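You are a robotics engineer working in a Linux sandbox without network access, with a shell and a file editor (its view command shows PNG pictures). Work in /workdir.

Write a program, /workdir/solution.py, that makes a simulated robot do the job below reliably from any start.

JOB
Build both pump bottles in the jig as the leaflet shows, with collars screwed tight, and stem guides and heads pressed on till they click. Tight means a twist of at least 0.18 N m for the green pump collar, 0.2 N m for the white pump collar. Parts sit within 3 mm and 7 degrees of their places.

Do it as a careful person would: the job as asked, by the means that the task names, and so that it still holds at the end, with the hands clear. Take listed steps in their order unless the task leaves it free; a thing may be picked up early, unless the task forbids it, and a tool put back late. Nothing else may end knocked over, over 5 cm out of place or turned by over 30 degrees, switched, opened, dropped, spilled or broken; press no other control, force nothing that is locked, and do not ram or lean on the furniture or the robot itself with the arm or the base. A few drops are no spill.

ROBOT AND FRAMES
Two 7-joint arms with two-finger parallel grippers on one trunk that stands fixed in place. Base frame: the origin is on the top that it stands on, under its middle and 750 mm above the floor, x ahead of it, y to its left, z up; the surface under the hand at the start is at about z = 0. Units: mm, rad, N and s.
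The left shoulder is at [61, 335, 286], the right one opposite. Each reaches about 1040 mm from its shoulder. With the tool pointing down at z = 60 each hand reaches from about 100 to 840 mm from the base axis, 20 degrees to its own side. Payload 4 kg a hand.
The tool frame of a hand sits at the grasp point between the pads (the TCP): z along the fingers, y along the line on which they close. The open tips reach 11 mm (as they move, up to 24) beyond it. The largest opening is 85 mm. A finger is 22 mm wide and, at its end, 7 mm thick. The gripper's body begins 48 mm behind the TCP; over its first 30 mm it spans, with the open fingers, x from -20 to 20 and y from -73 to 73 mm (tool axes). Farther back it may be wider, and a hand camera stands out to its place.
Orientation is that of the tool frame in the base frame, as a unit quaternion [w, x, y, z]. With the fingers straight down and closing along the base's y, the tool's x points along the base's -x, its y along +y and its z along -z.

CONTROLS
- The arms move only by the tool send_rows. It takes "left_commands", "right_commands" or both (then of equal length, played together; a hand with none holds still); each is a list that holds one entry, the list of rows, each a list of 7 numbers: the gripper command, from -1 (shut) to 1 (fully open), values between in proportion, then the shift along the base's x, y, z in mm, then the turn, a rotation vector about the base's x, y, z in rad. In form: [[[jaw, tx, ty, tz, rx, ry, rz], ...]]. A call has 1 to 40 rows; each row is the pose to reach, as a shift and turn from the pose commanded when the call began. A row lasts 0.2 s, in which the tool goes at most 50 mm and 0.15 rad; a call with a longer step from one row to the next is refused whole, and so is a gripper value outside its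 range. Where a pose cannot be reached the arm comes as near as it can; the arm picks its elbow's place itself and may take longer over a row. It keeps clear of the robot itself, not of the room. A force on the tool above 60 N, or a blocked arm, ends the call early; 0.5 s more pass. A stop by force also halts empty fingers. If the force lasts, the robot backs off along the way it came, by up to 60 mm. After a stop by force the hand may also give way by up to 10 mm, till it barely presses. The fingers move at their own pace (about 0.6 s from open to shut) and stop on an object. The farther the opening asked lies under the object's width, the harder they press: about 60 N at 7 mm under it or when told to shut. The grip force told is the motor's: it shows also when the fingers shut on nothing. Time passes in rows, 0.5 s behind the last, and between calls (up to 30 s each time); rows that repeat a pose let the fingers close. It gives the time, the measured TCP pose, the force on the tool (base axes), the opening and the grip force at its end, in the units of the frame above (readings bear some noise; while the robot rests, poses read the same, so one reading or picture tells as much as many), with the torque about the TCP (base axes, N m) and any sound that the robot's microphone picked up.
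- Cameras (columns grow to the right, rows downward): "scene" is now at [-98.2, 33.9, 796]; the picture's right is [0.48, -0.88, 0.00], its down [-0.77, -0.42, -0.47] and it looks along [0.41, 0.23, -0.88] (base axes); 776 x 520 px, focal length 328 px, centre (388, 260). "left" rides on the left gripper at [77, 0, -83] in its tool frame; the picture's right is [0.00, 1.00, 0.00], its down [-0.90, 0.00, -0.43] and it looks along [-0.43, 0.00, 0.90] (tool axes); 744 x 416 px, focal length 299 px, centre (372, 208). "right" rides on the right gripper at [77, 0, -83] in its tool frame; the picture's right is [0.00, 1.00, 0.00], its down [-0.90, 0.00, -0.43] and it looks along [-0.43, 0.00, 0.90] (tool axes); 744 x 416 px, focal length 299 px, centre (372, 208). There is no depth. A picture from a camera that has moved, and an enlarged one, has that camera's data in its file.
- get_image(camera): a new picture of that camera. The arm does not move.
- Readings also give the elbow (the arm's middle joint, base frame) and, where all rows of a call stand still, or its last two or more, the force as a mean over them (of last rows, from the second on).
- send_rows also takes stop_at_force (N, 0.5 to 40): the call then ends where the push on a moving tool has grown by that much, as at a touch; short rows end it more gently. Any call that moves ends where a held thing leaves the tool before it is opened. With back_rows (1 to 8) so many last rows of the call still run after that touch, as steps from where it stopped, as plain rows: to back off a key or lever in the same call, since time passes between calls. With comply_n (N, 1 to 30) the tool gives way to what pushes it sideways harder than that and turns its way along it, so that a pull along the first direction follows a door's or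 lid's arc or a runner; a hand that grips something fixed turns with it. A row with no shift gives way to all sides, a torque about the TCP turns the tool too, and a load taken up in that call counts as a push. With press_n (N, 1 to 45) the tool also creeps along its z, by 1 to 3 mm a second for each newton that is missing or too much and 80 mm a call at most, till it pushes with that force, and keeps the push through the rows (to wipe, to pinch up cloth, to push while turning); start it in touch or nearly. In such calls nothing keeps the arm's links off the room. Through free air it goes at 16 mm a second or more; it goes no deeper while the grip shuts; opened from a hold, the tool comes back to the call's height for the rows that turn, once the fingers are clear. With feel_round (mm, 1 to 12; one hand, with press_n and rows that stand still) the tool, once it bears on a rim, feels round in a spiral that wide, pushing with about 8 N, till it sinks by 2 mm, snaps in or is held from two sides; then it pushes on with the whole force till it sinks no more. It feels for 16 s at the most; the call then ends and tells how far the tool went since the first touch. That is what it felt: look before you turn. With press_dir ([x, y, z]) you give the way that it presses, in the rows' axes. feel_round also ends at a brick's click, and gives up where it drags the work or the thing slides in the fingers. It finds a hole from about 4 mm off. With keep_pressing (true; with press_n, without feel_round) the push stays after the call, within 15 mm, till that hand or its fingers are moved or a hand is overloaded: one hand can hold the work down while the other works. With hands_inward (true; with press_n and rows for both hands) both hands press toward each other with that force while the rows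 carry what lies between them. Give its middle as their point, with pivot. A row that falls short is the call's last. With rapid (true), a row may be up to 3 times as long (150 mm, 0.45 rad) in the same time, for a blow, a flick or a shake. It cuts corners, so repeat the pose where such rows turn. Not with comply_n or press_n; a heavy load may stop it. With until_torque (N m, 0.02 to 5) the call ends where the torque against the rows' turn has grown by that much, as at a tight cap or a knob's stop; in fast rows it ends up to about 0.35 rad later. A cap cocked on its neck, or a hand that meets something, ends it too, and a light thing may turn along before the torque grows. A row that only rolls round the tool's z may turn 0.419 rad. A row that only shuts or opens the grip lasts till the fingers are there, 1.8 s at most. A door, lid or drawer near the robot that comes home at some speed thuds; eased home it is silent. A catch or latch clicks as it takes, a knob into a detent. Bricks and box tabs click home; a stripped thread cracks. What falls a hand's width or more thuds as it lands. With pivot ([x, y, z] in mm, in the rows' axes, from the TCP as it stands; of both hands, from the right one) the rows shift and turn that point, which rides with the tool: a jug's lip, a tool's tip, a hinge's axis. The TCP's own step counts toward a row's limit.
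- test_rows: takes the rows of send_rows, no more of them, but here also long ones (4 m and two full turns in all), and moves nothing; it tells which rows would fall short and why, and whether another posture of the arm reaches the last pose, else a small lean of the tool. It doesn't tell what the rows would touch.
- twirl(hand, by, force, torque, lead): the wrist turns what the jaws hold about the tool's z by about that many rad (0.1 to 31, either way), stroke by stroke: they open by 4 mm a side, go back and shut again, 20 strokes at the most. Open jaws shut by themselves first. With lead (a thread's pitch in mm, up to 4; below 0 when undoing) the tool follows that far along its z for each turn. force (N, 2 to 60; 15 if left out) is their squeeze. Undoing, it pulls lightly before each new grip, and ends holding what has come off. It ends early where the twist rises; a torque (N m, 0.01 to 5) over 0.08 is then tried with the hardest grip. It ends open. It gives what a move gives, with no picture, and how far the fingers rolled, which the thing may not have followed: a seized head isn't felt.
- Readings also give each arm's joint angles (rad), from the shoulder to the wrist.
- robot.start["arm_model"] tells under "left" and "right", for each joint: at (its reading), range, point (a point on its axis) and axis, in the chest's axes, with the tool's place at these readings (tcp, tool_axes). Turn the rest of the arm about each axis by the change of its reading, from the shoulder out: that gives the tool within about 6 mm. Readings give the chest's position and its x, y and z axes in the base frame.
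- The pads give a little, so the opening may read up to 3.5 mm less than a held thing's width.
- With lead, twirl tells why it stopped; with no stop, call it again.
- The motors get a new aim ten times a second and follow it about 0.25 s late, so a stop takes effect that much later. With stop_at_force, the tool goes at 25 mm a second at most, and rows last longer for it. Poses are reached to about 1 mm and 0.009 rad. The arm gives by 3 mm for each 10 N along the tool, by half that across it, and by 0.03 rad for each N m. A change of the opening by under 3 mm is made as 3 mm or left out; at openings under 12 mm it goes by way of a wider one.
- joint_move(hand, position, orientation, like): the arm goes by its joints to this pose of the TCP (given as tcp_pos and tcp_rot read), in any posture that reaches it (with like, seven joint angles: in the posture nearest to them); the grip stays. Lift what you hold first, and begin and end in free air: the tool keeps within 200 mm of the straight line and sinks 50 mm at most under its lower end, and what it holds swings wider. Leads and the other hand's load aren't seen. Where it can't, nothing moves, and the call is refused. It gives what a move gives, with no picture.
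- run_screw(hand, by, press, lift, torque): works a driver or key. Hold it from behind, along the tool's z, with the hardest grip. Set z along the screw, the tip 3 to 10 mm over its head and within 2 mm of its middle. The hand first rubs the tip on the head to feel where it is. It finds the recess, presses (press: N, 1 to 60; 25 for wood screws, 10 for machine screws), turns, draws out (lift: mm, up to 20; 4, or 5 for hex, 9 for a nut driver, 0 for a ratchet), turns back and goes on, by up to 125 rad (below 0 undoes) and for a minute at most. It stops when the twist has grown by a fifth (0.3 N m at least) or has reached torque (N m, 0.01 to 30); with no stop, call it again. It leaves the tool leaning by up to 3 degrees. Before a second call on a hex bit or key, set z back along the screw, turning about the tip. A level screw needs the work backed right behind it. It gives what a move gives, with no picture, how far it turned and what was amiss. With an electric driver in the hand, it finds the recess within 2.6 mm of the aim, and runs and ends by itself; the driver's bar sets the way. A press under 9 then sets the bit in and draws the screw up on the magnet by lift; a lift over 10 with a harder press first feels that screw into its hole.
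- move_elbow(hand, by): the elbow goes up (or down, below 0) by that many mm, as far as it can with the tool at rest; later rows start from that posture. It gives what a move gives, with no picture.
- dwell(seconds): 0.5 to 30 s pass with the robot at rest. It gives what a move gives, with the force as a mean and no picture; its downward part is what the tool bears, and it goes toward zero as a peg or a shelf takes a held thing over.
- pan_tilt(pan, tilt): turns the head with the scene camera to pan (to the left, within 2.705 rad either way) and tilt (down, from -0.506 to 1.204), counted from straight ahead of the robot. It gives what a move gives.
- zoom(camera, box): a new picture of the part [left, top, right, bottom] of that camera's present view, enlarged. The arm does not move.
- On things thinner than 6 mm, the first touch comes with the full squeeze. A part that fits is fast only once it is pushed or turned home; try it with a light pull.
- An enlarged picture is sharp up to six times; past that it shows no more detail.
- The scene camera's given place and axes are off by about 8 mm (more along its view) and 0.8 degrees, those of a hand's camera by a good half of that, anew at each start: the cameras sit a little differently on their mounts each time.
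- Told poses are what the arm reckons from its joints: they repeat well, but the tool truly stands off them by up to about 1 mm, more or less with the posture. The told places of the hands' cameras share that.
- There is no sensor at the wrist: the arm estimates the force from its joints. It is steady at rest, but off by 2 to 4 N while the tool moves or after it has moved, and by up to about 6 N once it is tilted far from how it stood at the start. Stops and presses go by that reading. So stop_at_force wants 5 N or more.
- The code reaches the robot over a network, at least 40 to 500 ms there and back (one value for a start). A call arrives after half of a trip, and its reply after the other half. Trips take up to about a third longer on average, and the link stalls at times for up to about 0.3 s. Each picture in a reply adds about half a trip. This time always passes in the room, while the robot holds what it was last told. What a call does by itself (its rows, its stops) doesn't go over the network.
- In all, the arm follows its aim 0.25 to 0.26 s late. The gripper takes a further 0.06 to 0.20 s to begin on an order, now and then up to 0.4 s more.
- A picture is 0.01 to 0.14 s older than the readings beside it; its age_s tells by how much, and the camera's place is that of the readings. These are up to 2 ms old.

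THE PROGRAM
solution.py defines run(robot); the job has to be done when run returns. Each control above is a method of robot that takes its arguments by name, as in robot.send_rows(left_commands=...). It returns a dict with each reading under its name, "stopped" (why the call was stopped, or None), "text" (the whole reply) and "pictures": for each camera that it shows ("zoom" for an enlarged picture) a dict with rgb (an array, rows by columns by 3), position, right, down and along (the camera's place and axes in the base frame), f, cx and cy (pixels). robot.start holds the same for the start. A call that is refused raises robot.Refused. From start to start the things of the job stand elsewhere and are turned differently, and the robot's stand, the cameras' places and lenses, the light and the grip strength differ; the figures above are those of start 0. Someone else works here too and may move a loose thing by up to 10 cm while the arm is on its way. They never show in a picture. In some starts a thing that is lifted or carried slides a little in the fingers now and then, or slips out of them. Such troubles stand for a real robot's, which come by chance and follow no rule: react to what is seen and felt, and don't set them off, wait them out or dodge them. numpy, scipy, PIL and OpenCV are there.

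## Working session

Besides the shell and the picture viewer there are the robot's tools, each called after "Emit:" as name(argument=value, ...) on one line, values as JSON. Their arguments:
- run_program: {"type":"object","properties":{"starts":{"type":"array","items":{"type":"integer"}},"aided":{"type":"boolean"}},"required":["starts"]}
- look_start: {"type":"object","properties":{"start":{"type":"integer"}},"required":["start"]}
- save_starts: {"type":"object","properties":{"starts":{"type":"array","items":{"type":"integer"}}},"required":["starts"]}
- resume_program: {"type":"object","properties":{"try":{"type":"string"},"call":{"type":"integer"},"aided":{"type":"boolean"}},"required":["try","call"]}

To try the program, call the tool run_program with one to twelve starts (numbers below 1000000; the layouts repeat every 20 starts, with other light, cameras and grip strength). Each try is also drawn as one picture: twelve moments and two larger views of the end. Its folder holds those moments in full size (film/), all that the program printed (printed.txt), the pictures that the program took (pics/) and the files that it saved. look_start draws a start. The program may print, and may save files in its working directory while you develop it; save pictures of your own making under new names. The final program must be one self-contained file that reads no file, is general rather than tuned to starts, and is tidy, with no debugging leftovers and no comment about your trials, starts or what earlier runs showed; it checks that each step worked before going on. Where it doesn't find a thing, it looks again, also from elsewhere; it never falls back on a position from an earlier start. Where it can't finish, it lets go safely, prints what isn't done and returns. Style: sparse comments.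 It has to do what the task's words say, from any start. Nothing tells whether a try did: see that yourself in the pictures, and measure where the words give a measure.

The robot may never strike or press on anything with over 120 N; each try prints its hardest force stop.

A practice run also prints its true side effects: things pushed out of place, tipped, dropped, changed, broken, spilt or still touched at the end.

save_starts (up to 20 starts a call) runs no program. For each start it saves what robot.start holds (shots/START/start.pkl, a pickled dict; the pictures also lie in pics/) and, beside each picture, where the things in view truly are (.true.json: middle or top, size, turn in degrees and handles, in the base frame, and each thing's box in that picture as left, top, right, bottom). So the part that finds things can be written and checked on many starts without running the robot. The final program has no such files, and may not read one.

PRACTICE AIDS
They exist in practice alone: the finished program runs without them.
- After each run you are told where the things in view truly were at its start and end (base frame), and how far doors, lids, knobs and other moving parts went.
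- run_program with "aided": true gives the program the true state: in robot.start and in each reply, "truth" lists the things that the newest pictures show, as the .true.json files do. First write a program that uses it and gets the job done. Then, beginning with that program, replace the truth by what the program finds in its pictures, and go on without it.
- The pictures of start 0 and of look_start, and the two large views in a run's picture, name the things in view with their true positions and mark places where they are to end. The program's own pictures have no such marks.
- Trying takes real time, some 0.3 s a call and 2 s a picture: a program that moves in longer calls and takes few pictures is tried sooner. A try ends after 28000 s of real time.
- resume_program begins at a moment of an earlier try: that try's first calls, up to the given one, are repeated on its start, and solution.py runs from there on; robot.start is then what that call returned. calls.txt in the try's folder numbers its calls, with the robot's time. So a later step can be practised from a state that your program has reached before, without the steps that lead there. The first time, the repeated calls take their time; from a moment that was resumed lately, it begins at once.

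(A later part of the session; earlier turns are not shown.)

```bash
cd /workdir && ls && wc -l src/*.py && cat mk.sh && cat src/a_geom.py src/c_parts.py
```

```text
__pycache__
dev
mk.sh
pics
runs
shots
solution.py
src
start0
tmp
  207 src/a_geom.py
  165 src/b_view.py
  126 src/c_parts.py
  254 src/d_fit.py
  209 src/e_arm.py
  140 src/f_plan.py
  210 src/g_room.py
  274 src/h_job.py
   35 src/spy.py
 1620 total
# sh mk.sh -> final solution.py ; sh mk.sh dev [extra.py] -> with logging
cd /workdir
python3 - "$@" <<'PY'
import sys,glob
dev=len(sys.argv)>1
files=sorted(glob.glob('src/?_*.py'))+sys.argv[2:]+(['src/spy.py'] if dev else [])
s='\n\n\n'.join(open(f).read().strip('\n') for f in files)+'\n'
if not dev:
    s=''.join(l for l in s.splitlines(True) if not l.rstrip().endswith('#dbg')).replace('Refused as refusal','Refused')
open('solution.py','w').write(s); compile(s,'solution.py','exec'); print(len(s.splitlines()),'lines')
PY
"""Builds both pump bottles in the jig, following the leaflet."""
import copy
from dataclasses import dataclass

import cv2
import numpy as np
from scipy import ndimage
from scipy.optimize import least_squares
from scipy.spatial.transform import Rotation

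UP = np.array([0., 0., 1.])


class Trouble(Exception):
    """A step did not go as planned."""


# ---------------------------------------------------------------- geometry

def vec(*values):
    return np.array(values, float)


def norm(v):
    return np.linalg.norm(v, axis=-1)


def unit(v):
    return v / np.maximum(norm(v), 1e-9)[..., None]


def heading(angle):
    return np.stack([np.cos(angle), np.sin(angle), 0 * np.asarray(angle)], -1)


def turn(rotvec):
    rotvec = np.asarray(rotvec, float)
    return Rotation.from_rotvec(rotvec.reshape(-1, 3)).as_matrix().reshape(rotvec.shape + (3,))


def about(axis, angle):
    return turn(np.asarray(angle, float)[..., None] * np.eye(3)[axis])


def rotvec(R):
    return Rotation.from_matrix(R).as_rotvec()


def swing(a, b):
    """The smallest turn that takes direction a to direction b."""
    cross = np.cross(a, b)
    return turn(unit(cross + 1e-7 * vec(1, 0, 0)) * np.arctan2(norm(cross), (a * b).sum(-1))[..., None])


def lean(axis):
    return np.arccos(np.clip(axis[..., 2], -1, 1))


def wrap(angle):
    return (angle + np.pi) % (2 * np.pi) - np.pi


def grid(*axes):
    return np.stack(np.meshgrid(*axes, indexing='ij'), -1).astype(float)


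def apply(R, v):
    return (R @ v[..., None])[..., 0]


def cheapest(cost, count):
    """Indices of the lowest costs; 99 and more means impossible."""
    order = np.argsort(cost, axis=None)[:count]
    return np.unravel_index(order[cost.flat[order] < 99], cost.shape)


def outside(q):
    return norm(np.maximum(q, 0)) + np.minimum(q.max(-1), 0)


class Box:
    def __init__(self, centre, R, half):
        self.centre, self.R, self.half = centre, R, vec(*half)
        self.size = norm(self.half)

    def distance(self, X):
        return outside(abs((X - self.centre) @ self.R) - self.half)

    def hides(self, eye, X):
        """Whether the box lies between the eye and each point."""
        start, ray = (eye - self.centre) @ self.R, (X - eye) @ self.R + 1e-9
        a, b = (-self.half - start) / ray, (self.half - start) / ray
        return np.maximum(np.minimum(a, b).max(-1), 0) < np.minimum(np.maximum(a, b).min(-1), 1)


class Rod:
    """A cylinder from a to b, grown all round by pad."""

    def __init__(self, a, b, radius, pad=0.):
        self.centre, self.axis, self.half = (a + b) / 2, unit(b - a), norm(b - a) / 2
        self.radius, self.pad = radius, pad
        self.size = np.hypot(self.half, radius) + pad

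    def distance(self, X):
        d = X - self.centre
        along = d @ self.axis
        across = np.sqrt(np.maximum((d * d).sum(-1) - along ** 2, 0))
        return outside(np.stack([across - self.radius, abs(along) - self.half], -1)) - self.pad


def ball(centre, radius):
    return Rod(centre, centre + UP / 1000, 0, radius)


def block(low, high):
    low, high = vec(*low), vec(*high)
    return Box((low + high) / 2, np.eye(3), (high - low) / 2)


def clearance(X, radii, solids, cap=25.):
    """Least distance of each set of spheres (..., n, 3) from the solids."""
    flat, r = X.reshape(-1, 3), np.broadcast_to(radii, X.shape[:-1]).ravel()
    least = np.full(len(flat), cap)
    square = (flat * flat).sum(1)
    for s in solids:
        near = np.flatnonzero(square - 2 * flat @ s.centre + s.centre @ s.centre < (s.size + r + cap) ** 2)
        least[near] = np.minimum(least[near], s.distance(flat[near]) - r[near])
    return least.reshape(X.shape[:-1]).min(-1)


# ---------------------------------------------------------------- the arms' shape and reach

UPPER_ARM, FOREARM, HAND = 420.8, 314.4, 309.5
SHOULDER = {'left': vec(60, 330, 285.8), 'right': vec(60, -330, 285.8)}
JOINT_SIGNS = {'left': vec(-1, 1, 1, 1, 1, 1, 1), 'right': vec(1, 1, -1, 1, -1, 1, -1)}
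PAD_HALF = 11.


def tip_reach(gap):
    return np.sqrt(57.15 ** 2 - (gap / 2 - 5.85) ** 2) - 32.85


def finger_points(gap):
    face = [(2.5, 0), (7.5, .2), (10, 2)] + [(x, back) for x in (4, PAD_HALF) for back in (8, 18, 28)]
    return np.array([(i * x, j * (gap / 2 + y), tip_reach(gap) - back) for x, back in face
                     for y in ((0, 7, 14) if back > 7 else (0, 3.5, 7)) for i in (-1, 1) for j in (-1, 1)])


def hand_spheres(gap):
    """Centres in the tool frame and radii, margins included."""
    link, knuckle = vec(gap / 2 + 19, tip_reach(gap) - 48), vec(48 + gap / 12, -66 - gap / 5)
    paired = [(0, *link, 20), (0, *(link + knuckle) / 2, 21), (0, *knuckle, 23), (0, 12, -68, 25), (58, 22, -145, 31)]
    single = [(0, 0, -105, 44), (0, 0, -145, 44), (-41, 0, -92, 27), (-41, 0, -112, 27), (77, 0, -94, 30)]
    single += [(0, 0, -z, 50) for z in (190, 230, 270, HAND)]
    rows = np.array(single + paired + [(x, -y, z, r) for x, y, z, r in paired])
    return rows[:, :3], rows[:, 3]


def arm_spheres(side, elbow, wrist):
    upper = [SHOULDER[side] + f * (elbow - SHOULDER[side]) for f in (.4, .6, .8, 1)]
    lower = [elbow + f * (wrist - elbow) for f in (.25, .5, .75)]
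    return np.stack(upper + lower, -2), vec(55, 55, 60, 68, 58, 50, 50)


def forward(side, u):
    """Tool place, tool axes, elbow and wrist for joint angles u."""
    upper = about(2, u[..., 0]) @ about(1, u[..., 1])
    lower = upper @ about(2, u[..., 2]) @ about(1, u[..., 3])
    R = lower @ about(2, u[..., 4]) @ about(1, u[..., 5]) @ about(2, u[..., 6] - np.pi)
    elbow = SHOULDER[side] + UPPER_ARM * upper[..., 2]
    wrist = elbow + FOREARM * lower[..., 2]
    return wrist + HAND * R[..., 2], R, elbow, wrist


def inverse(side, p, R, swivel):
    """Joint angles with the elbow swung to the left by swivel, and the margin to the arm's limits in mm."""
    w = p - HAND * R[..., 2] - SHOULDER[side]
    d = norm(w)
    along = (d * d + UPPER_ARM ** 2 - FOREARM ** 2) / (2 * d)
    out = np.sqrt(np.maximum(UPPER_ARM ** 2 - along ** 2, 1))
    left = unit(np.cross(UP, w))
    e = along[..., None] * unit(w) + out[..., None] * (np.cos(swivel) * np.cross(unit(w), left) + np.sin(swivel) * left)
    back = np.where((unit(e[..., :2]) * unit(w[..., :2])).sum(-1) < -.3, -1, 1)
    u1, u2 = np.arctan2(back * e[..., 1], back * e[..., 0]), back * lean(unit(e))
    upper = about(2, u1) @ about(1, u2)
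    f = unit(apply(upper.swapaxes(-1, -2), w - e))
    u3, u4 = np.arctan2(f[..., 1], f[..., 0]), lean(f)
    M = (upper @ about(2, u3) @ about(1, u4)).swapaxes(-1, -2) @ R @ about(2, np.pi)
    flip = np.where(abs(np.arctan2(M[..., 1, 2], M[..., 0, 2])) > 2.2, -1, 1)
    u5, u6 = np.arctan2(flip * M[..., 1, 2], flip * M[..., 0, 2]), flip * lean(M[..., 2])
    u7 = np.arctan2(flip * M[..., 2, 1], -flip * M[..., 2, 0])
    u = np.stack([u1, u2, u3, u4, u5, u6, u7], -1)
    joints = (vec(2.6, 2.1, 2.6, 9, 2.6, 1.95, 2.9) - abs(u)).min(-1)
    return u, np.minimum.reduce([d - 246, 730 - d, 100 * joints, 100 * (abs(u6) - .2)])


def awkwardness(u):
    """Grows where the arm winds itself up or leans back over its shoulder."""
    return np.maximum(abs(u[..., [0, 2, 4]]) - vec(1.4, .9, 1.3), 0).sum(-1) + 2 * np.maximum(-u[..., 1], 0)


def finger_boxes(p, R, gap):
    """What the fingers hide from their own camera."""
    tip = tip_reach(gap)
    blocks = [((gap / 2 + 3.5, tip - 20), (PAD_HALF + .4, 3.9, 20.4)), ((gap / 2 + 10, tip - 28), (PAD_HALF, 5, 22)),
              ((gap / 2 + 22, tip - 55), (17, 22, 22))]
    return [Box(p + R @ vec(0, side * y, z), R, half) for (y, z), half in blocks for side in (-1, 1)]
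# ---------------------------------------------------------------- the parts

CIRCLE = heading(np.linspace(0, 2 * np.pi, 48, endpoint=False))


def lathe(*profile):
    """Points of a convex solid of revolution, from pairs of height and radius."""
    return np.concatenate([r * CIRCLE + z * UP for z, r in profile])


@dataclass(eq=False)
class Kind:
    """A shape in its own frame: the origin at its foot, z along its axis, x along a spout."""
    name: str
    pieces: list        # convex, for its outline
    rods: list          # from, to and radius, for keeping clear of it
    width: float        # between the fingers
    levels: tuple       # how low the fingers may come on it, the best first
    top: float          # how high it has that width
    slants: tuple       # of the hand against its axis
    entry: float        # its foot's height over the table where it may first touch the pump,
    rest: float         # where it is put down
    seat: float         # and where it ends
    mouth: float = 0.

    def __post_init__(self):
        self.height = max(piece[:, 2].max() for piece in self.pieces)


SPOUT = np.array([(x, side * y, z) for x, y, low, high in ((8, 8.3, 18.5, 21), (17, 5.3, 18, 21.5), (36.8, 2.5, 17.2, 20))
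                  for side in (-1, 1) for z in (low, high)])
SPHERE = [(4.4 - 4.4 * np.cos(a), 4.4 * np.sin(a)) for a in np.linspace(.2, np.pi - .2, 9)]

SQUARE, LEANING, ANY = (0, .2), (0, .25, .5), (0, .25, .5, .8, 1.08, 1.32, 1.57)

BOTTLE = Kind('bottle', [lathe((0, 26), (3, 29), (88, 29), (95, 26.5), (100, 21), (104, 12)), lathe((104, 12), (122, 12))],
              [(0, 94, 29), (94, 103, 24), (103, 122, 12)], 24, (106.5, 110), 122, ANY, 36, 8, 8, 12)
CHAMBER = Kind('chamber', [lathe((0, 3), (57, 3)), lathe((57, 4.2), (62.5, 4.2)), lathe((62.5, 4.2), (72, 9.8), (126, 9.8)),
                           lathe((113, 12), (116, 12))], [(0, 62, 4), (62, 126, 9.8), (113, 116, 12)],
               19.6, (117.5,), 126, LEANING, 70, 17, 17, 8.2)
BALL = Kind('ball', [lathe(*SPHERE)], [(0, 8.8, 4.4)], 8.8, (2,), 8.8, (0,), 146, 84.6, 84.6)
SPRING = Kind('spring', [lathe((.5, 6.8), (29.5, 6.8))], [(0, 30, 6.8)], 13.6, (15, 18, 12, 8.5), 30, ANY, 146, 90, 90)
PISTON = Kind('piston', [lathe((0, 4), (45, 4)), lathe((6, 7.8), (16.5, 7.8)), lathe((45, 3.2), (54, 3.2))],
              [(0, 54, 4), (6, 16.5, 7.8)], 8, (31.5, 35, 26, 20), 45, ANY, 145, 114, 114, 2)
COLLAR = Kind('collar', [lathe((0, 14.65), (17, 14.65), (18.5, 13.5))], [(0, 18.5, 14.6)],
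              29.1, (6, 9.5), 17, SQUARE, 146, 121, 114.5, 10.3)
GUIDE = Kind('guide', [lathe((0, 11.8), (11, 11.8), (12, 10.9))], [(0, 12, 11.8)], 23.6, (4, 6), 11.5, SQUARE, 171, 135, 134, 4.4)
HEAD = Kind('head', [lathe((0, 5.4), (8.5, 5.4)), lathe((8.5, 10.8), (18, 10.8)), lathe((18.4, 12.2), (21, 11.1), (22, 6)),
                     SPOUT[:8], SPOUT[4:]], [(0, 8.5, 5.4), (8.5, 22, 12)], 24, (11, 14.5), 21, SQUARE, 171, 166, 159.5)
SOCKET = Kind('socket', [lathe((0, RING_RADIUS))], [], 0, (), 0, (), 0, JIG_TOP, JIG_TOP)
ORDER = BOTTLE, CHAMBER, BALL, SPRING, PISTON, COLLAR, GUIDE, HEAD
RACK_TOP, CHAMBER_BARE, MOUTH = 128., 113., 143.


class Part:
    """A part, or a guess at one; its outline counts only from the height bare upward."""

    def __init__(self, kind, colour, foot=np.zeros(3), R=np.eye(3), bare=0.):
        self.kind, self.colour, self.foot, self.R, self.bare = kind, colour, foot, R, bare
        self.score = 0.

    def __str__(self):
        return f'{self.colour} {self.kind.name}' if self.colour in ('blue', 'brown', 'green', 'white') else self.kind.name

    def at(self, height):
        return self.foot + height * self.R[:, 2]

    def middle(self):
        return self.at((self.kind.height + self.bare) / 2)

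    def points(self):
        P = np.concatenate(self.kind.pieces)
        return self.foot + P[P[:, 2] >= self.bare] @ self.R.T

    def solids(self):
        rods = [Rod(self.at(low), self.at(high), r) for low, high, r in self.kind.rods]
        if self.kind is HEAD:
            rods.append(Rod(self.at(19), self.at(18) + 37 * self.R[:, 0], 4.5))
        return rods

    def spheres(self):
        rows = [(*self.at(h), r + 2) for low, high, r in self.kind.rods for h in np.linspace(low + r / 2, high, 2 + int((high - low) / 25))]
        rows = np.array(rows + [(*self.at(19) + 28 * self.R[:, 0], 11)] * (self.kind is HEAD))
        return rows[:, :3], rows[:, 3]

    def carried(self, p, R):
        """A copy, taken from the frame at p with axes R into the outer one."""
        return Part(self.kind, self.colour, p + R @ self.foot, R @ self.R)

    def screens(self):
        """Boxes that stand for it where it hides something."""
        boxes = [Box(self.at((low + high) / 2), self.R, (.9 * r, .9 * r, (high - low) / 2)) for low, high, r in self.kind.rods]
        return boxes + ([Box(self.at(19) + 23 * self.R[:, 0], self.R, (14, 6, 3))] if self.kind is HEAD else [])

    def outline(self, view, screens=()):
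        """Points on its visible outline, their pixels, outward normals, and which of them rim its mouth."""
        clouds = [self.foot + piece @ self.R.T for piece in self.kind.pieces]
        if self.kind.mouth and (view.eye - self.at(self.kind.height)) @ self.R[:, 2] > 30:
            clouds.append(self.at(self.kind.height) + self.kind.mouth * CIRCLE @ self.R.T)
        hulls = []
        for X in clouds:
            uv = view.project(X)
            order = cv2.convexHull(uv.astype(np.float32), returnPoints=False)[:, 0]
            order = np.r_[order, order[0]]
            step = np.diff(uv[order], axis=0)
            hulls.append((X[order], uv[order], unit(step[:, ::-1] * vec(1, -1)), np.r_[0, np.cumsum(norm(step))]))
        scale, rows = view.scale(self.middle()), []
        spacing = scale * (1 + (self.kind.height - self.bare) / 50)
        for k, (X, uv, normals, run) in enumerate(hulls):
            at = np.arange(spacing / 2, run[-1], spacing)
            edge = np.searchsorted(run, at) - 1
            share = ((at - run[edge]) / np.diff(run)[edge])[:, None]
            points = X[edge] + share * (X[edge + 1] - X[edge])
            pixels, inner = view.project(points), k == len(self.kind.pieces)
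            keep = (points - self.foot) @ self.R[:, 2] >= self.bare - .1
            for j, (_, corners, outward, _) in enumerate(hulls[:len(self.kind.pieces)]):
                if j != k and not inner:
                    keep &= (pixels @ outward.T - (corners[:-1] * outward).sum(1)).max(1) > .4 * scale
            rows.append((points[keep], pixels[keep], normals[edge][keep], np.full(keep.sum(), inner)))
        X, uv, n, inner = (np.concatenate(column) for column in zip(*rows))
        keep = view.shows(uv, 1.5 * scale)
        beside = X + .7 * n @ view.axes[:, :2].T
        for screen in (*view.screens, *screens):
            if norm(np.cross(screen.centre - view.eye, unit(self.middle() - view.eye))) < screen.size + self.kind.height / 2 + 30:
                keep &= ~screen.hides(view.eye, beside)
        return X[keep], uv[keep], n[keep], inner[keep]
```

```bash
cd /workdir && cat src/e_arm.py src/f_plan.py
```

```text
# ---------------------------------------------------------------- one arm and its camera

CAMERA_PLACE = vec(76.5, 0, -83)
TOOL_DOWN = np.diag([-1., 1., -1.])
PARKED = vec(0, -.42, 0, 1.35, 0, .95, 0)
SWIVELS = 0., -.45, .45


class Arm:
    """One hand; p and R are the pose that it is commanded to."""

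    def __init__(self, robot, side, readings):
        self.robot, self.side, self.readings = robot, side, readings
        self.opening, self.held = self.gap, None
        self.resync()
        picture = robot.start['pictures'][side]
        self.mount = self.R.T @ View(picture).axes
        self.lens = picture['f'], vec(picture['cx'], picture['cy'])
        self.correction, self.cast = np.zeros(6), np.zeros(3)
        self.first_view, self.first_gap = self.view(picture), self.gap

    @property
    def gap(self):
        return float(self.read('finger_gap'))

    def read(self, name):
        return np.array(self.readings[f'{self.side}_{name}'], float)

    def joints(self):
        return self.read('joint angles') * JOINT_SIGNS[self.side]

    def measured(self):
        return self.read('tcp_pos'), Rotation.from_quat(np.roll(self.read('tcp_rot'), -1)).as_matrix()

    def resync(self):
        self.p, self.R = self.measured()

    def call(self, control, **arguments):
        reply = getattr(self.robot, control)(**arguments)
        self.readings.update(reply)
        return reply

    def rows(self, steps, **options):
        """Sends rows of shift and turn; returns the reply."""
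        jaw = float(np.clip(self.opening / 42.5 - 1, -1, 1))
        reply = self.call('send_rows', **{self.side + '_commands': [[[jaw, *map(float, s)] for s in steps]]}, **options)
        if reply['stopped'] or 'press_n' in options:
            self.resync()
        else:
            self.p, self.R = self.p + steps[-1][:3], turn(steps[-1][3:]) @ self.R
        return reply

    def line(self, p, R=None, step=40., **options):
        """Goes straight to a pose; returns why it stopped short, if it did."""
        change = np.r_[p - self.p, np.zeros(3) if R is None else rotvec(R @ self.R.T)]
        count = int(np.clip(np.ceil(max(norm(change[:3]) / step, norm(change[3:]) / .12)), 1, 39))
        return self.rows(np.outer(np.minimum(np.arange(1, count + 2) / count, 1), change), **options)['stopped']

    def move(self, p, R=None):
        """Goes straight through free air."""
        stopped = self.line(p, R, 30.)
        if stopped or norm(self.read('tcp_pos') - p) > 6:
            self.resync()
            raise Trouble(f"the {self.side} hand did not get through ({stopped or 'it fell short'})")

    def grip(self, opening):
        self.opening = opening
        self.rows(np.zeros((2, 6)))

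    def ease(self):
        """Rises till the hand bears on nothing."""
        for _ in range(5):
            push = self.read('ft_force')[2]
            if push < 4:
                break
            self.line(self.p + .3 * push * UP)
        self.resync()

    def holding(self):
        """The held part where it is now."""
        if abs(self.gap - self.held.kind.width) > 3.5:
            raise Trouble(f'the {self.held} is not between the fingers')
        return self.held.carried(*self.measured())

    def jump(self, p, R, u):
        """Goes by the joints, to the posture nearest to u."""
        quaternion = np.roll(Rotation.from_matrix(R).as_quat(), 1)
        reply = self.call('joint_move', hand=self.side, position=p.tolist(), orientation=quaternion.tolist(),
                          like=(u * JOINT_SIGNS[self.side]).tolist())
        self.p, self.R = p, R
        if reply['stopped']:
            self.resync()
            raise Trouble(f"the {self.side} arm was stopped on its way ({reply['stopped']})")

    def look(self, X):
        """An enlarged picture that takes in the points X."""
        f, middle = self.lens
        q = (X - self.p - self.R @ CAMERA_PLACE) @ self.R @ self.mount
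        uv = np.clip(q[:, :2] / np.maximum(q[:, 2:], 1) * f + middle, 0, 2 * middle)
        half = middle * np.clip((np.ptp(uv, axis=0) / 2 / middle).max(), 1 / 6, 1)
        centre = np.clip((uv.min(0) + uv.max(0)) / 2, half, 2 * middle - half)
        reply = self.call('zoom', camera=self.side, box=np.r_[centre - half, centre + half].tolist())
        return self.view(reply['pictures']['zoom'])

    def view(self, picture):
        view = View(picture, cast=self.cast)
        p, R = self.read('tcp_pos'), view.axes @ self.mount.T
        view.hand, view.told = (p, R), (p + R @ CAMERA_PLACE, view.axes)
        view.screens = finger_boxes(p, R, self.gap)
        view.correct(self.correction)
        view.index = len(self.robot.log) - 1  #dbg
        return view

    def spheres(self, p, R, elbow, wrist, gap, load=None):
        """The hand, the arm and a load as spheres, for each pose."""
        hand, radii = hand_spheres(gap)
        if load:
            hand, radii = (np.concatenate(pair) for pair in zip((hand, radii), load.spheres()))
        links, link_radii = arm_spheres(self.side, elbow, wrist)
        return np.concatenate([p[..., None, :] + hand @ R.swapaxes(-1, -2), links], -2), np.r_[radii, link_radii]

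    def solids(self):
        wrist = self.p - HAND * self.R[:, 2]
        X, radii = self.spheres(self.p, self.R, self.read('elbow'), wrist, self.gap)
        return [ball(x, r + 10) for x, r in zip(X, radii)] + [ball(self.p, self.gap / 2 + 25)]

    def postures(self, p, R, gap, solids, swivels=SWIVELS):
        """For each swivel and pose: joint angles, the margin to the arm's limits and the room round hand and arm."""
        results = []
        for swivel in swivels:
            u, margin = inverse(self.side, p, R, swivel)
            room = np.full(len(p), -1.)
            ok = margin > 0
            if ok.any():
                room[ok] = clearance(*self.spheres(*forward(self.side, u[ok]), gap), solids)
            results.append((u, margin, room))
        return [np.array(column) for column in zip(*results)]

    def paths(self, stops, R, gap, solids):
        """For straight paths through stops (count, n, 3): the best posture at each one's start, and its cost."""
        stops = np.concatenate([stops[:1]] + [[(a + b) / 2, b] for a, b in zip(stops, stops[1:])])
        shape = len(SWIVELS), *stops.shape[:2]
        u, margin, room = self.postures(stops.reshape(-1, 3), np.tile(R, (len(stops), 1, 1)), gap, solids)
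        u, margin, room = u.reshape(*shape, 7), margin.reshape(shape).min(1), room.reshape(shape).min(1)
        cost = (awkwardness(u).max(1) + .5 * np.abs(SWIVELS)[:, None] + np.maximum(20 - margin, 0) / 10 + np.maximum(12 - room, 0) / 8
                + 99 * ((margin < 2) | (room < 0) | (abs(np.diff(u, axis=1)).max((1, 3)) > .9)))
        return u[cost.argmin(0), 0, np.arange(shape[2])], cost.min(0)

    def room_on_way(self, stops, solids):
        """By how much the swings through these postures are roomier than they need be."""
        u = np.concatenate([a + np.linspace(0, 1, 25)[:, None] * (b - a) for a, b in zip(stops, stops[1:])])
        p, R, elbow, wrist = forward(self.side, u)
        tips = p[:, None] + finger_points(self.gap) @ R.swapaxes(-1, -2)
        room = np.minimum(clearance(*self.spheres(p, R, elbow, wrist, self.gap, self.held), solids),
                          clearance(tips, 5, solids))
        return room.min() - min(14, room[0] - 2, room[-1] - 2)

    def routes(self, start, end, solids):
        """The free ways between two postures, as lists of postures to pass; the direct one first."""
        def raised(u, share):
            return u + share * (np.r_[PARKED[:6], u[6]] - u)
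        ways = [[]] + [[raised((start + end) / 2, share)] for share in (.15, .3)]
        ways += [[raised(start, share), raised(end, share)] for share in (.15, .3, .6)] + [[raised((start + end) / 2, 1)]]
        narrow = []
        for way in ways:
            room = self.room_on_way([start, *way, end], solids)
            if room >= 0:
                yield way
            elif room > -10:
                narrow.append((room, way))
        yield from (way for _, way in sorted(narrow, key=lambda pair: -pair[0]))

    def travel(self, p, R, u, solids):
        """Goes by the joints to a pose; returns False if there is no way."""
        for _ in range(3):
            start = self.joints()
            for way in self.routes(start, u, solids):
                try:
                    for via in way:
                        self.jump(*forward(self.side, via)[:2], via)
                    self.jump(p, R, u)
                    return True
                except self.robot.Refused as refusal:
                    note('refused', refusal)  #dbg
                    if abs(self.joints() - start).max() > .01:
                        break
            else:
                break
        return False

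    def park(self, solids):
        u = np.r_[PARKED[:6], np.clip(self.joints()[6], -2, 2)]
        if abs(self.joints() - u).max() > .2 and not self.travel(*forward(self.side, u)[:2], u, solids):
            raise Trouble(f'the {self.side} arm cannot get out of the way')

    def vantage(self, target, distance, side, roll, solids):
        """Brings the camera to look at a target from about the given side (a unit vector) with about the given roll."""
        azimuth, slant, rolls = grid(np.arange(12) * np.pi / 6, np.radians([2, 15, 28, 40]), np.arange(16) * np.pi / 8).reshape(-1, 3).T
        out = heading(azimuth) * np.sin(slant)[:, None] + UP * np.cos(slant)[:, None]
        camera = swing(UP, out) @ about(2, rolls) @ np.diag([1., -1., -1.]) @ about(0, -.22)
        R = camera @ self.mount.T
        p = target + distance * out - R @ CAMERA_PLACE
        u, margin, room = self.postures(p, R, self.gap, solids)
        cost = (3 * norm(out - side) + np.min([abs(wrap(rolls - r)) for r in roll], 0) + .15 * abs(u - self.joints()).max(-1)
                + awkwardness(u) + .3 * np.abs(SWIVELS)[:, None] + 99 * ((margin < 12) | (room < 15)))
        for k, i in zip(*cheapest(cost, 30)):
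            if self.travel(p[i], R[i], u[k, i], solids):
                return
        raise Trouble(f'the {self.side} camera cannot get a view')
# ---------------------------------------------------------------- choosing how to take a part and how to put it in

HOVER = 55.


@dataclass
class Plan:
    arm: Arm
    grip: tuple         # the tool's place and axes in the part's frame
    opening: float
    pick: tuple         # the pose and posture from which the hand first looks at the part
    place: tuple        # the same, at the pump


def grips(part):
    """Tool places and axes in a part's frame, and the cost of each."""
    kind, axis = part.kind, part.R[:, 2]
    across = np.cross(UP, axis) if lean(axis) > .05 else vec(0, 1, 0)
    spins = [0, np.pi] if kind is HEAD else np.arctan2(*(across @ part.R)[1::-1]) + np.arange(24) * np.pi / 12
    slants = sorted({sign * slant for slant in kind.slants for sign in (-1, 1)})
    spin, slant, rank, depth = grid(spins, slants, range(len(kind.levels)), [1.5, 3, 5]).reshape(-1, 4).T
    cos, sin = np.cos(slant) + 1e-9, abs(np.sin(slant)) + 1e-9
    height = np.take(kind.levels, rank.astype(int)) + depth * cos + PAD_HALF * sin - 5 * (cos + sin - 1)
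    above = np.minimum(kind.top - height, PAD_HALF / sin)
    touch = above + np.minimum(depth / cos, PAD_HALF / sin)
    R = about(2, spin) @ TOOL_DOWN @ about(1, slant)
    p = height[:, None] * UP - (tip_reach(kind.width) - depth)[:, None] * R[:, :, 2]
    tilt = lean(-(part.R @ R)[:, :, 2])
    cost = 1.5 * abs(slant) + .7 * tilt + .3 * rank + np.maximum(12 - touch, 0) / 10 + np.maximum(4 - depth - above * cos, 0) / 2
    useful = (touch > 5) & (tilt < 1.15) & ((slant != 0) | (depth == 3))
    return p[useful], R[useful], cost[useful]


def finger_room(p, R, gaps, solids):
    """The least room round the fingers, at these openings and on their way in."""
    tips = np.concatenate([finger_points(gap) for gap in gaps] + [finger_points(gaps[0]) - 25 * UP])
    return clearance(p[:, None] + tips @ R.swapaxes(1, 2), 0, solids, 8.)


def outlook(p, R, lowest, ceiling, back):
    """A pose over p where what hangs lowest under the tool clears the ceiling, drawn back so that the camera looks down."""
    p = p - back * unit(R[..., 0] * vec(1, 1, 0))
    return p + np.maximum(ceiling - lowest - p[..., 2], 0)[..., None] * UP


def lowest(R, points):
    return (R[..., 2, :] @ points.T).min(-1)


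def goals(kind, axes):
    """The ways that a part may be turned when it is in its pump."""
    if kind is HEAD:
        return (axes @ about(2, np.pi / 2))[None]
    rolls = about(2, np.arange(24) * np.pi / 12)
    return np.concatenate([rolls @ about(1, slant) for slant in ((0, -.2, .2) if kind is BALL else (0,))])


def rest_height(kind, p, R):
    """How far down a part can be brought by a tool at p with axes R in its frame."""
    if kind not in (BALL, SPRING, PISTON):
        return kind.rest
    return max(kind.rest, MOUTH + 1.5 - p[2] - lowest(R, finger_points(kind.width)))


def placings(arm, part, grip, target, axes, ceiling, solids):
    """Ways to bring a part so gripped into a pump: poses to look from, postures and costs."""
    turned = goals(part.kind, axes)
    R, p = turned @ grip[1], vec(*target, rest_height(part.kind, *grip)) + turned @ grip[0]
    below = lowest(R, (np.concatenate(part.kind.pieces) - grip[0]) @ grip[1])
    first = outlook(p, R, below, ceiling, 45)
    u, cost = arm.paths(np.stack([first, outlook(p, R, below, ceiling - 12, 0), p]), R, part.kind.width + 10, solids)
    return first, R, u, cost + 3 * lean(turned[:, :, 2])


def plans(arm, part, target, axes, ceiling, solids, at_pump):
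    """The arm's ways to take a part and put it in, each with its cost."""
    kind = part.kind
    grip_p, grip_R, cost = grips(part)
    p, R = part.foot + grip_p @ part.R.T, part.R @ grip_R
    openings = kind.width + vec(13, 7)
    rooms = np.array([finger_room(p, R, [gap, kind.width], solids) for gap in openings])
    narrow = rooms[1] > np.minimum(rooms[0], 3) + 1
    narrow &= rooms[0] < 3
    room = np.where(narrow, rooms[1], rooms[0])
    cost = cost + .3 * narrow + np.maximum(5 - room, 0) / 3
    free = np.flatnonzero(room > .3)
    if not len(free):
        return
    hover = p - HOVER * R[:, :, 2]
    first = outlook(hover, R, lowest(R, finger_points(openings[0])), ceiling, 80)
    lifted = p + (ceiling - part.points()[:, 2].min()) * UP
    u, reach = arm.paths(np.stack([first, hover, p, lifted])[:, free], R[free], openings[0], solids)
    cost = cost[free] + reach + .15 * abs(u - arm.joints()).max(1)
    found = 0
    for k in cheapest(cost, 300)[0]:
        i = free[k]
        grip = grip_p[i], grip_R[i]
        there, turned, posture, more = placings(arm, part, grip, target, axes, ceiling, at_pump)
        more = more + .15 * abs(posture - u[k]).max(1)
        j = more.argmin()
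        if more[j] < 99:
            yield cost[k] + more[j], Plan(arm, grip, openings[int(narrow[i])], (first[i], R[i], u[k]), (there[j], turned[j], posture[j]))
            found += 1
            if found == 10:
                return


# ---------------------------------------------------------------- choosing how to screw a collar on

COLLAR_GAP, ROLL_STEP = 42., np.pi / 16


def holds(arm, axis, ceiling, solids):
    """Ways to hold a bottle's body from the side: cost, the stops on the way in, the tool's axes and the first posture."""
    azimuth, slant, roll = grid(np.arange(36) * np.pi / 18, [.75, .85, 1.], [0, np.pi]).reshape(-1, 3).T
    R = about(2, azimuth) @ about(1, slant) @ TOOL_DOWN @ about(2, roll)
    p = vec(*axis, 65) - 5 * R[:, :, 2]
    stops = np.stack([outlook(p, R, lowest(R, finger_points(85)), ceiling, 0), p])
    u, cost = arm.paths(stops, R, 85, solids)
    room = finger_room(p, R, [85], solids)
    cost = cost + 99 * (room < 3) + (8 - room) / 6 - slant
    return [(cost[i], stops[:, i], R[i], u[i]) for i in cheapest(cost, 14)[0]]


def stroke(arm, axis, ceiling, solids):
    """The longest free run of rolls over a collar: its cost, the pose and posture to look from at its start, and its length."""
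    R = about(2, -np.arange(64) * ROLL_STEP) @ TOOL_DOWN
    p = np.tile(vec(*axis, COLLAR.seat + COLLAR.levels[0] + tip_reach(COLLAR.width)), (len(R), 1))
    first = outlook(p, R, -tip_reach(COLLAR_GAP), ceiling, 45)
    u, entering = arm.paths(np.stack([first, outlook(p, R, -tip_reach(COLLAR_GAP), ceiling - 20, 0), p]), R, COLLAR_GAP, solids)
    best = np.inf, None, 0
    for swivel in SWIVELS:
        low, margin, room = (values[0] for values in arm.postures(p, R, COLLAR_GAP, solids, [swivel]))
        start = inverse(arm.side, first, R, swivel)[0]
        for i in np.flatnonzero((entering[:32] < 99) & (abs(start - u)[:32].max(1) < .01)):
            free = (margin[i:i + 13] > 2) & (room[i:i + 13] > 2) & (abs(low[i:i + 13, 6] - low[i, 6]) < np.pi)
            length = (np.cumprod(free).sum() - 1) * ROLL_STEP
            if length > .5:
                best = min(best, (entering[i] + 3 / length, (first[i], R[i], u[i]), length), key=lambda option: option[0])
    return best
```

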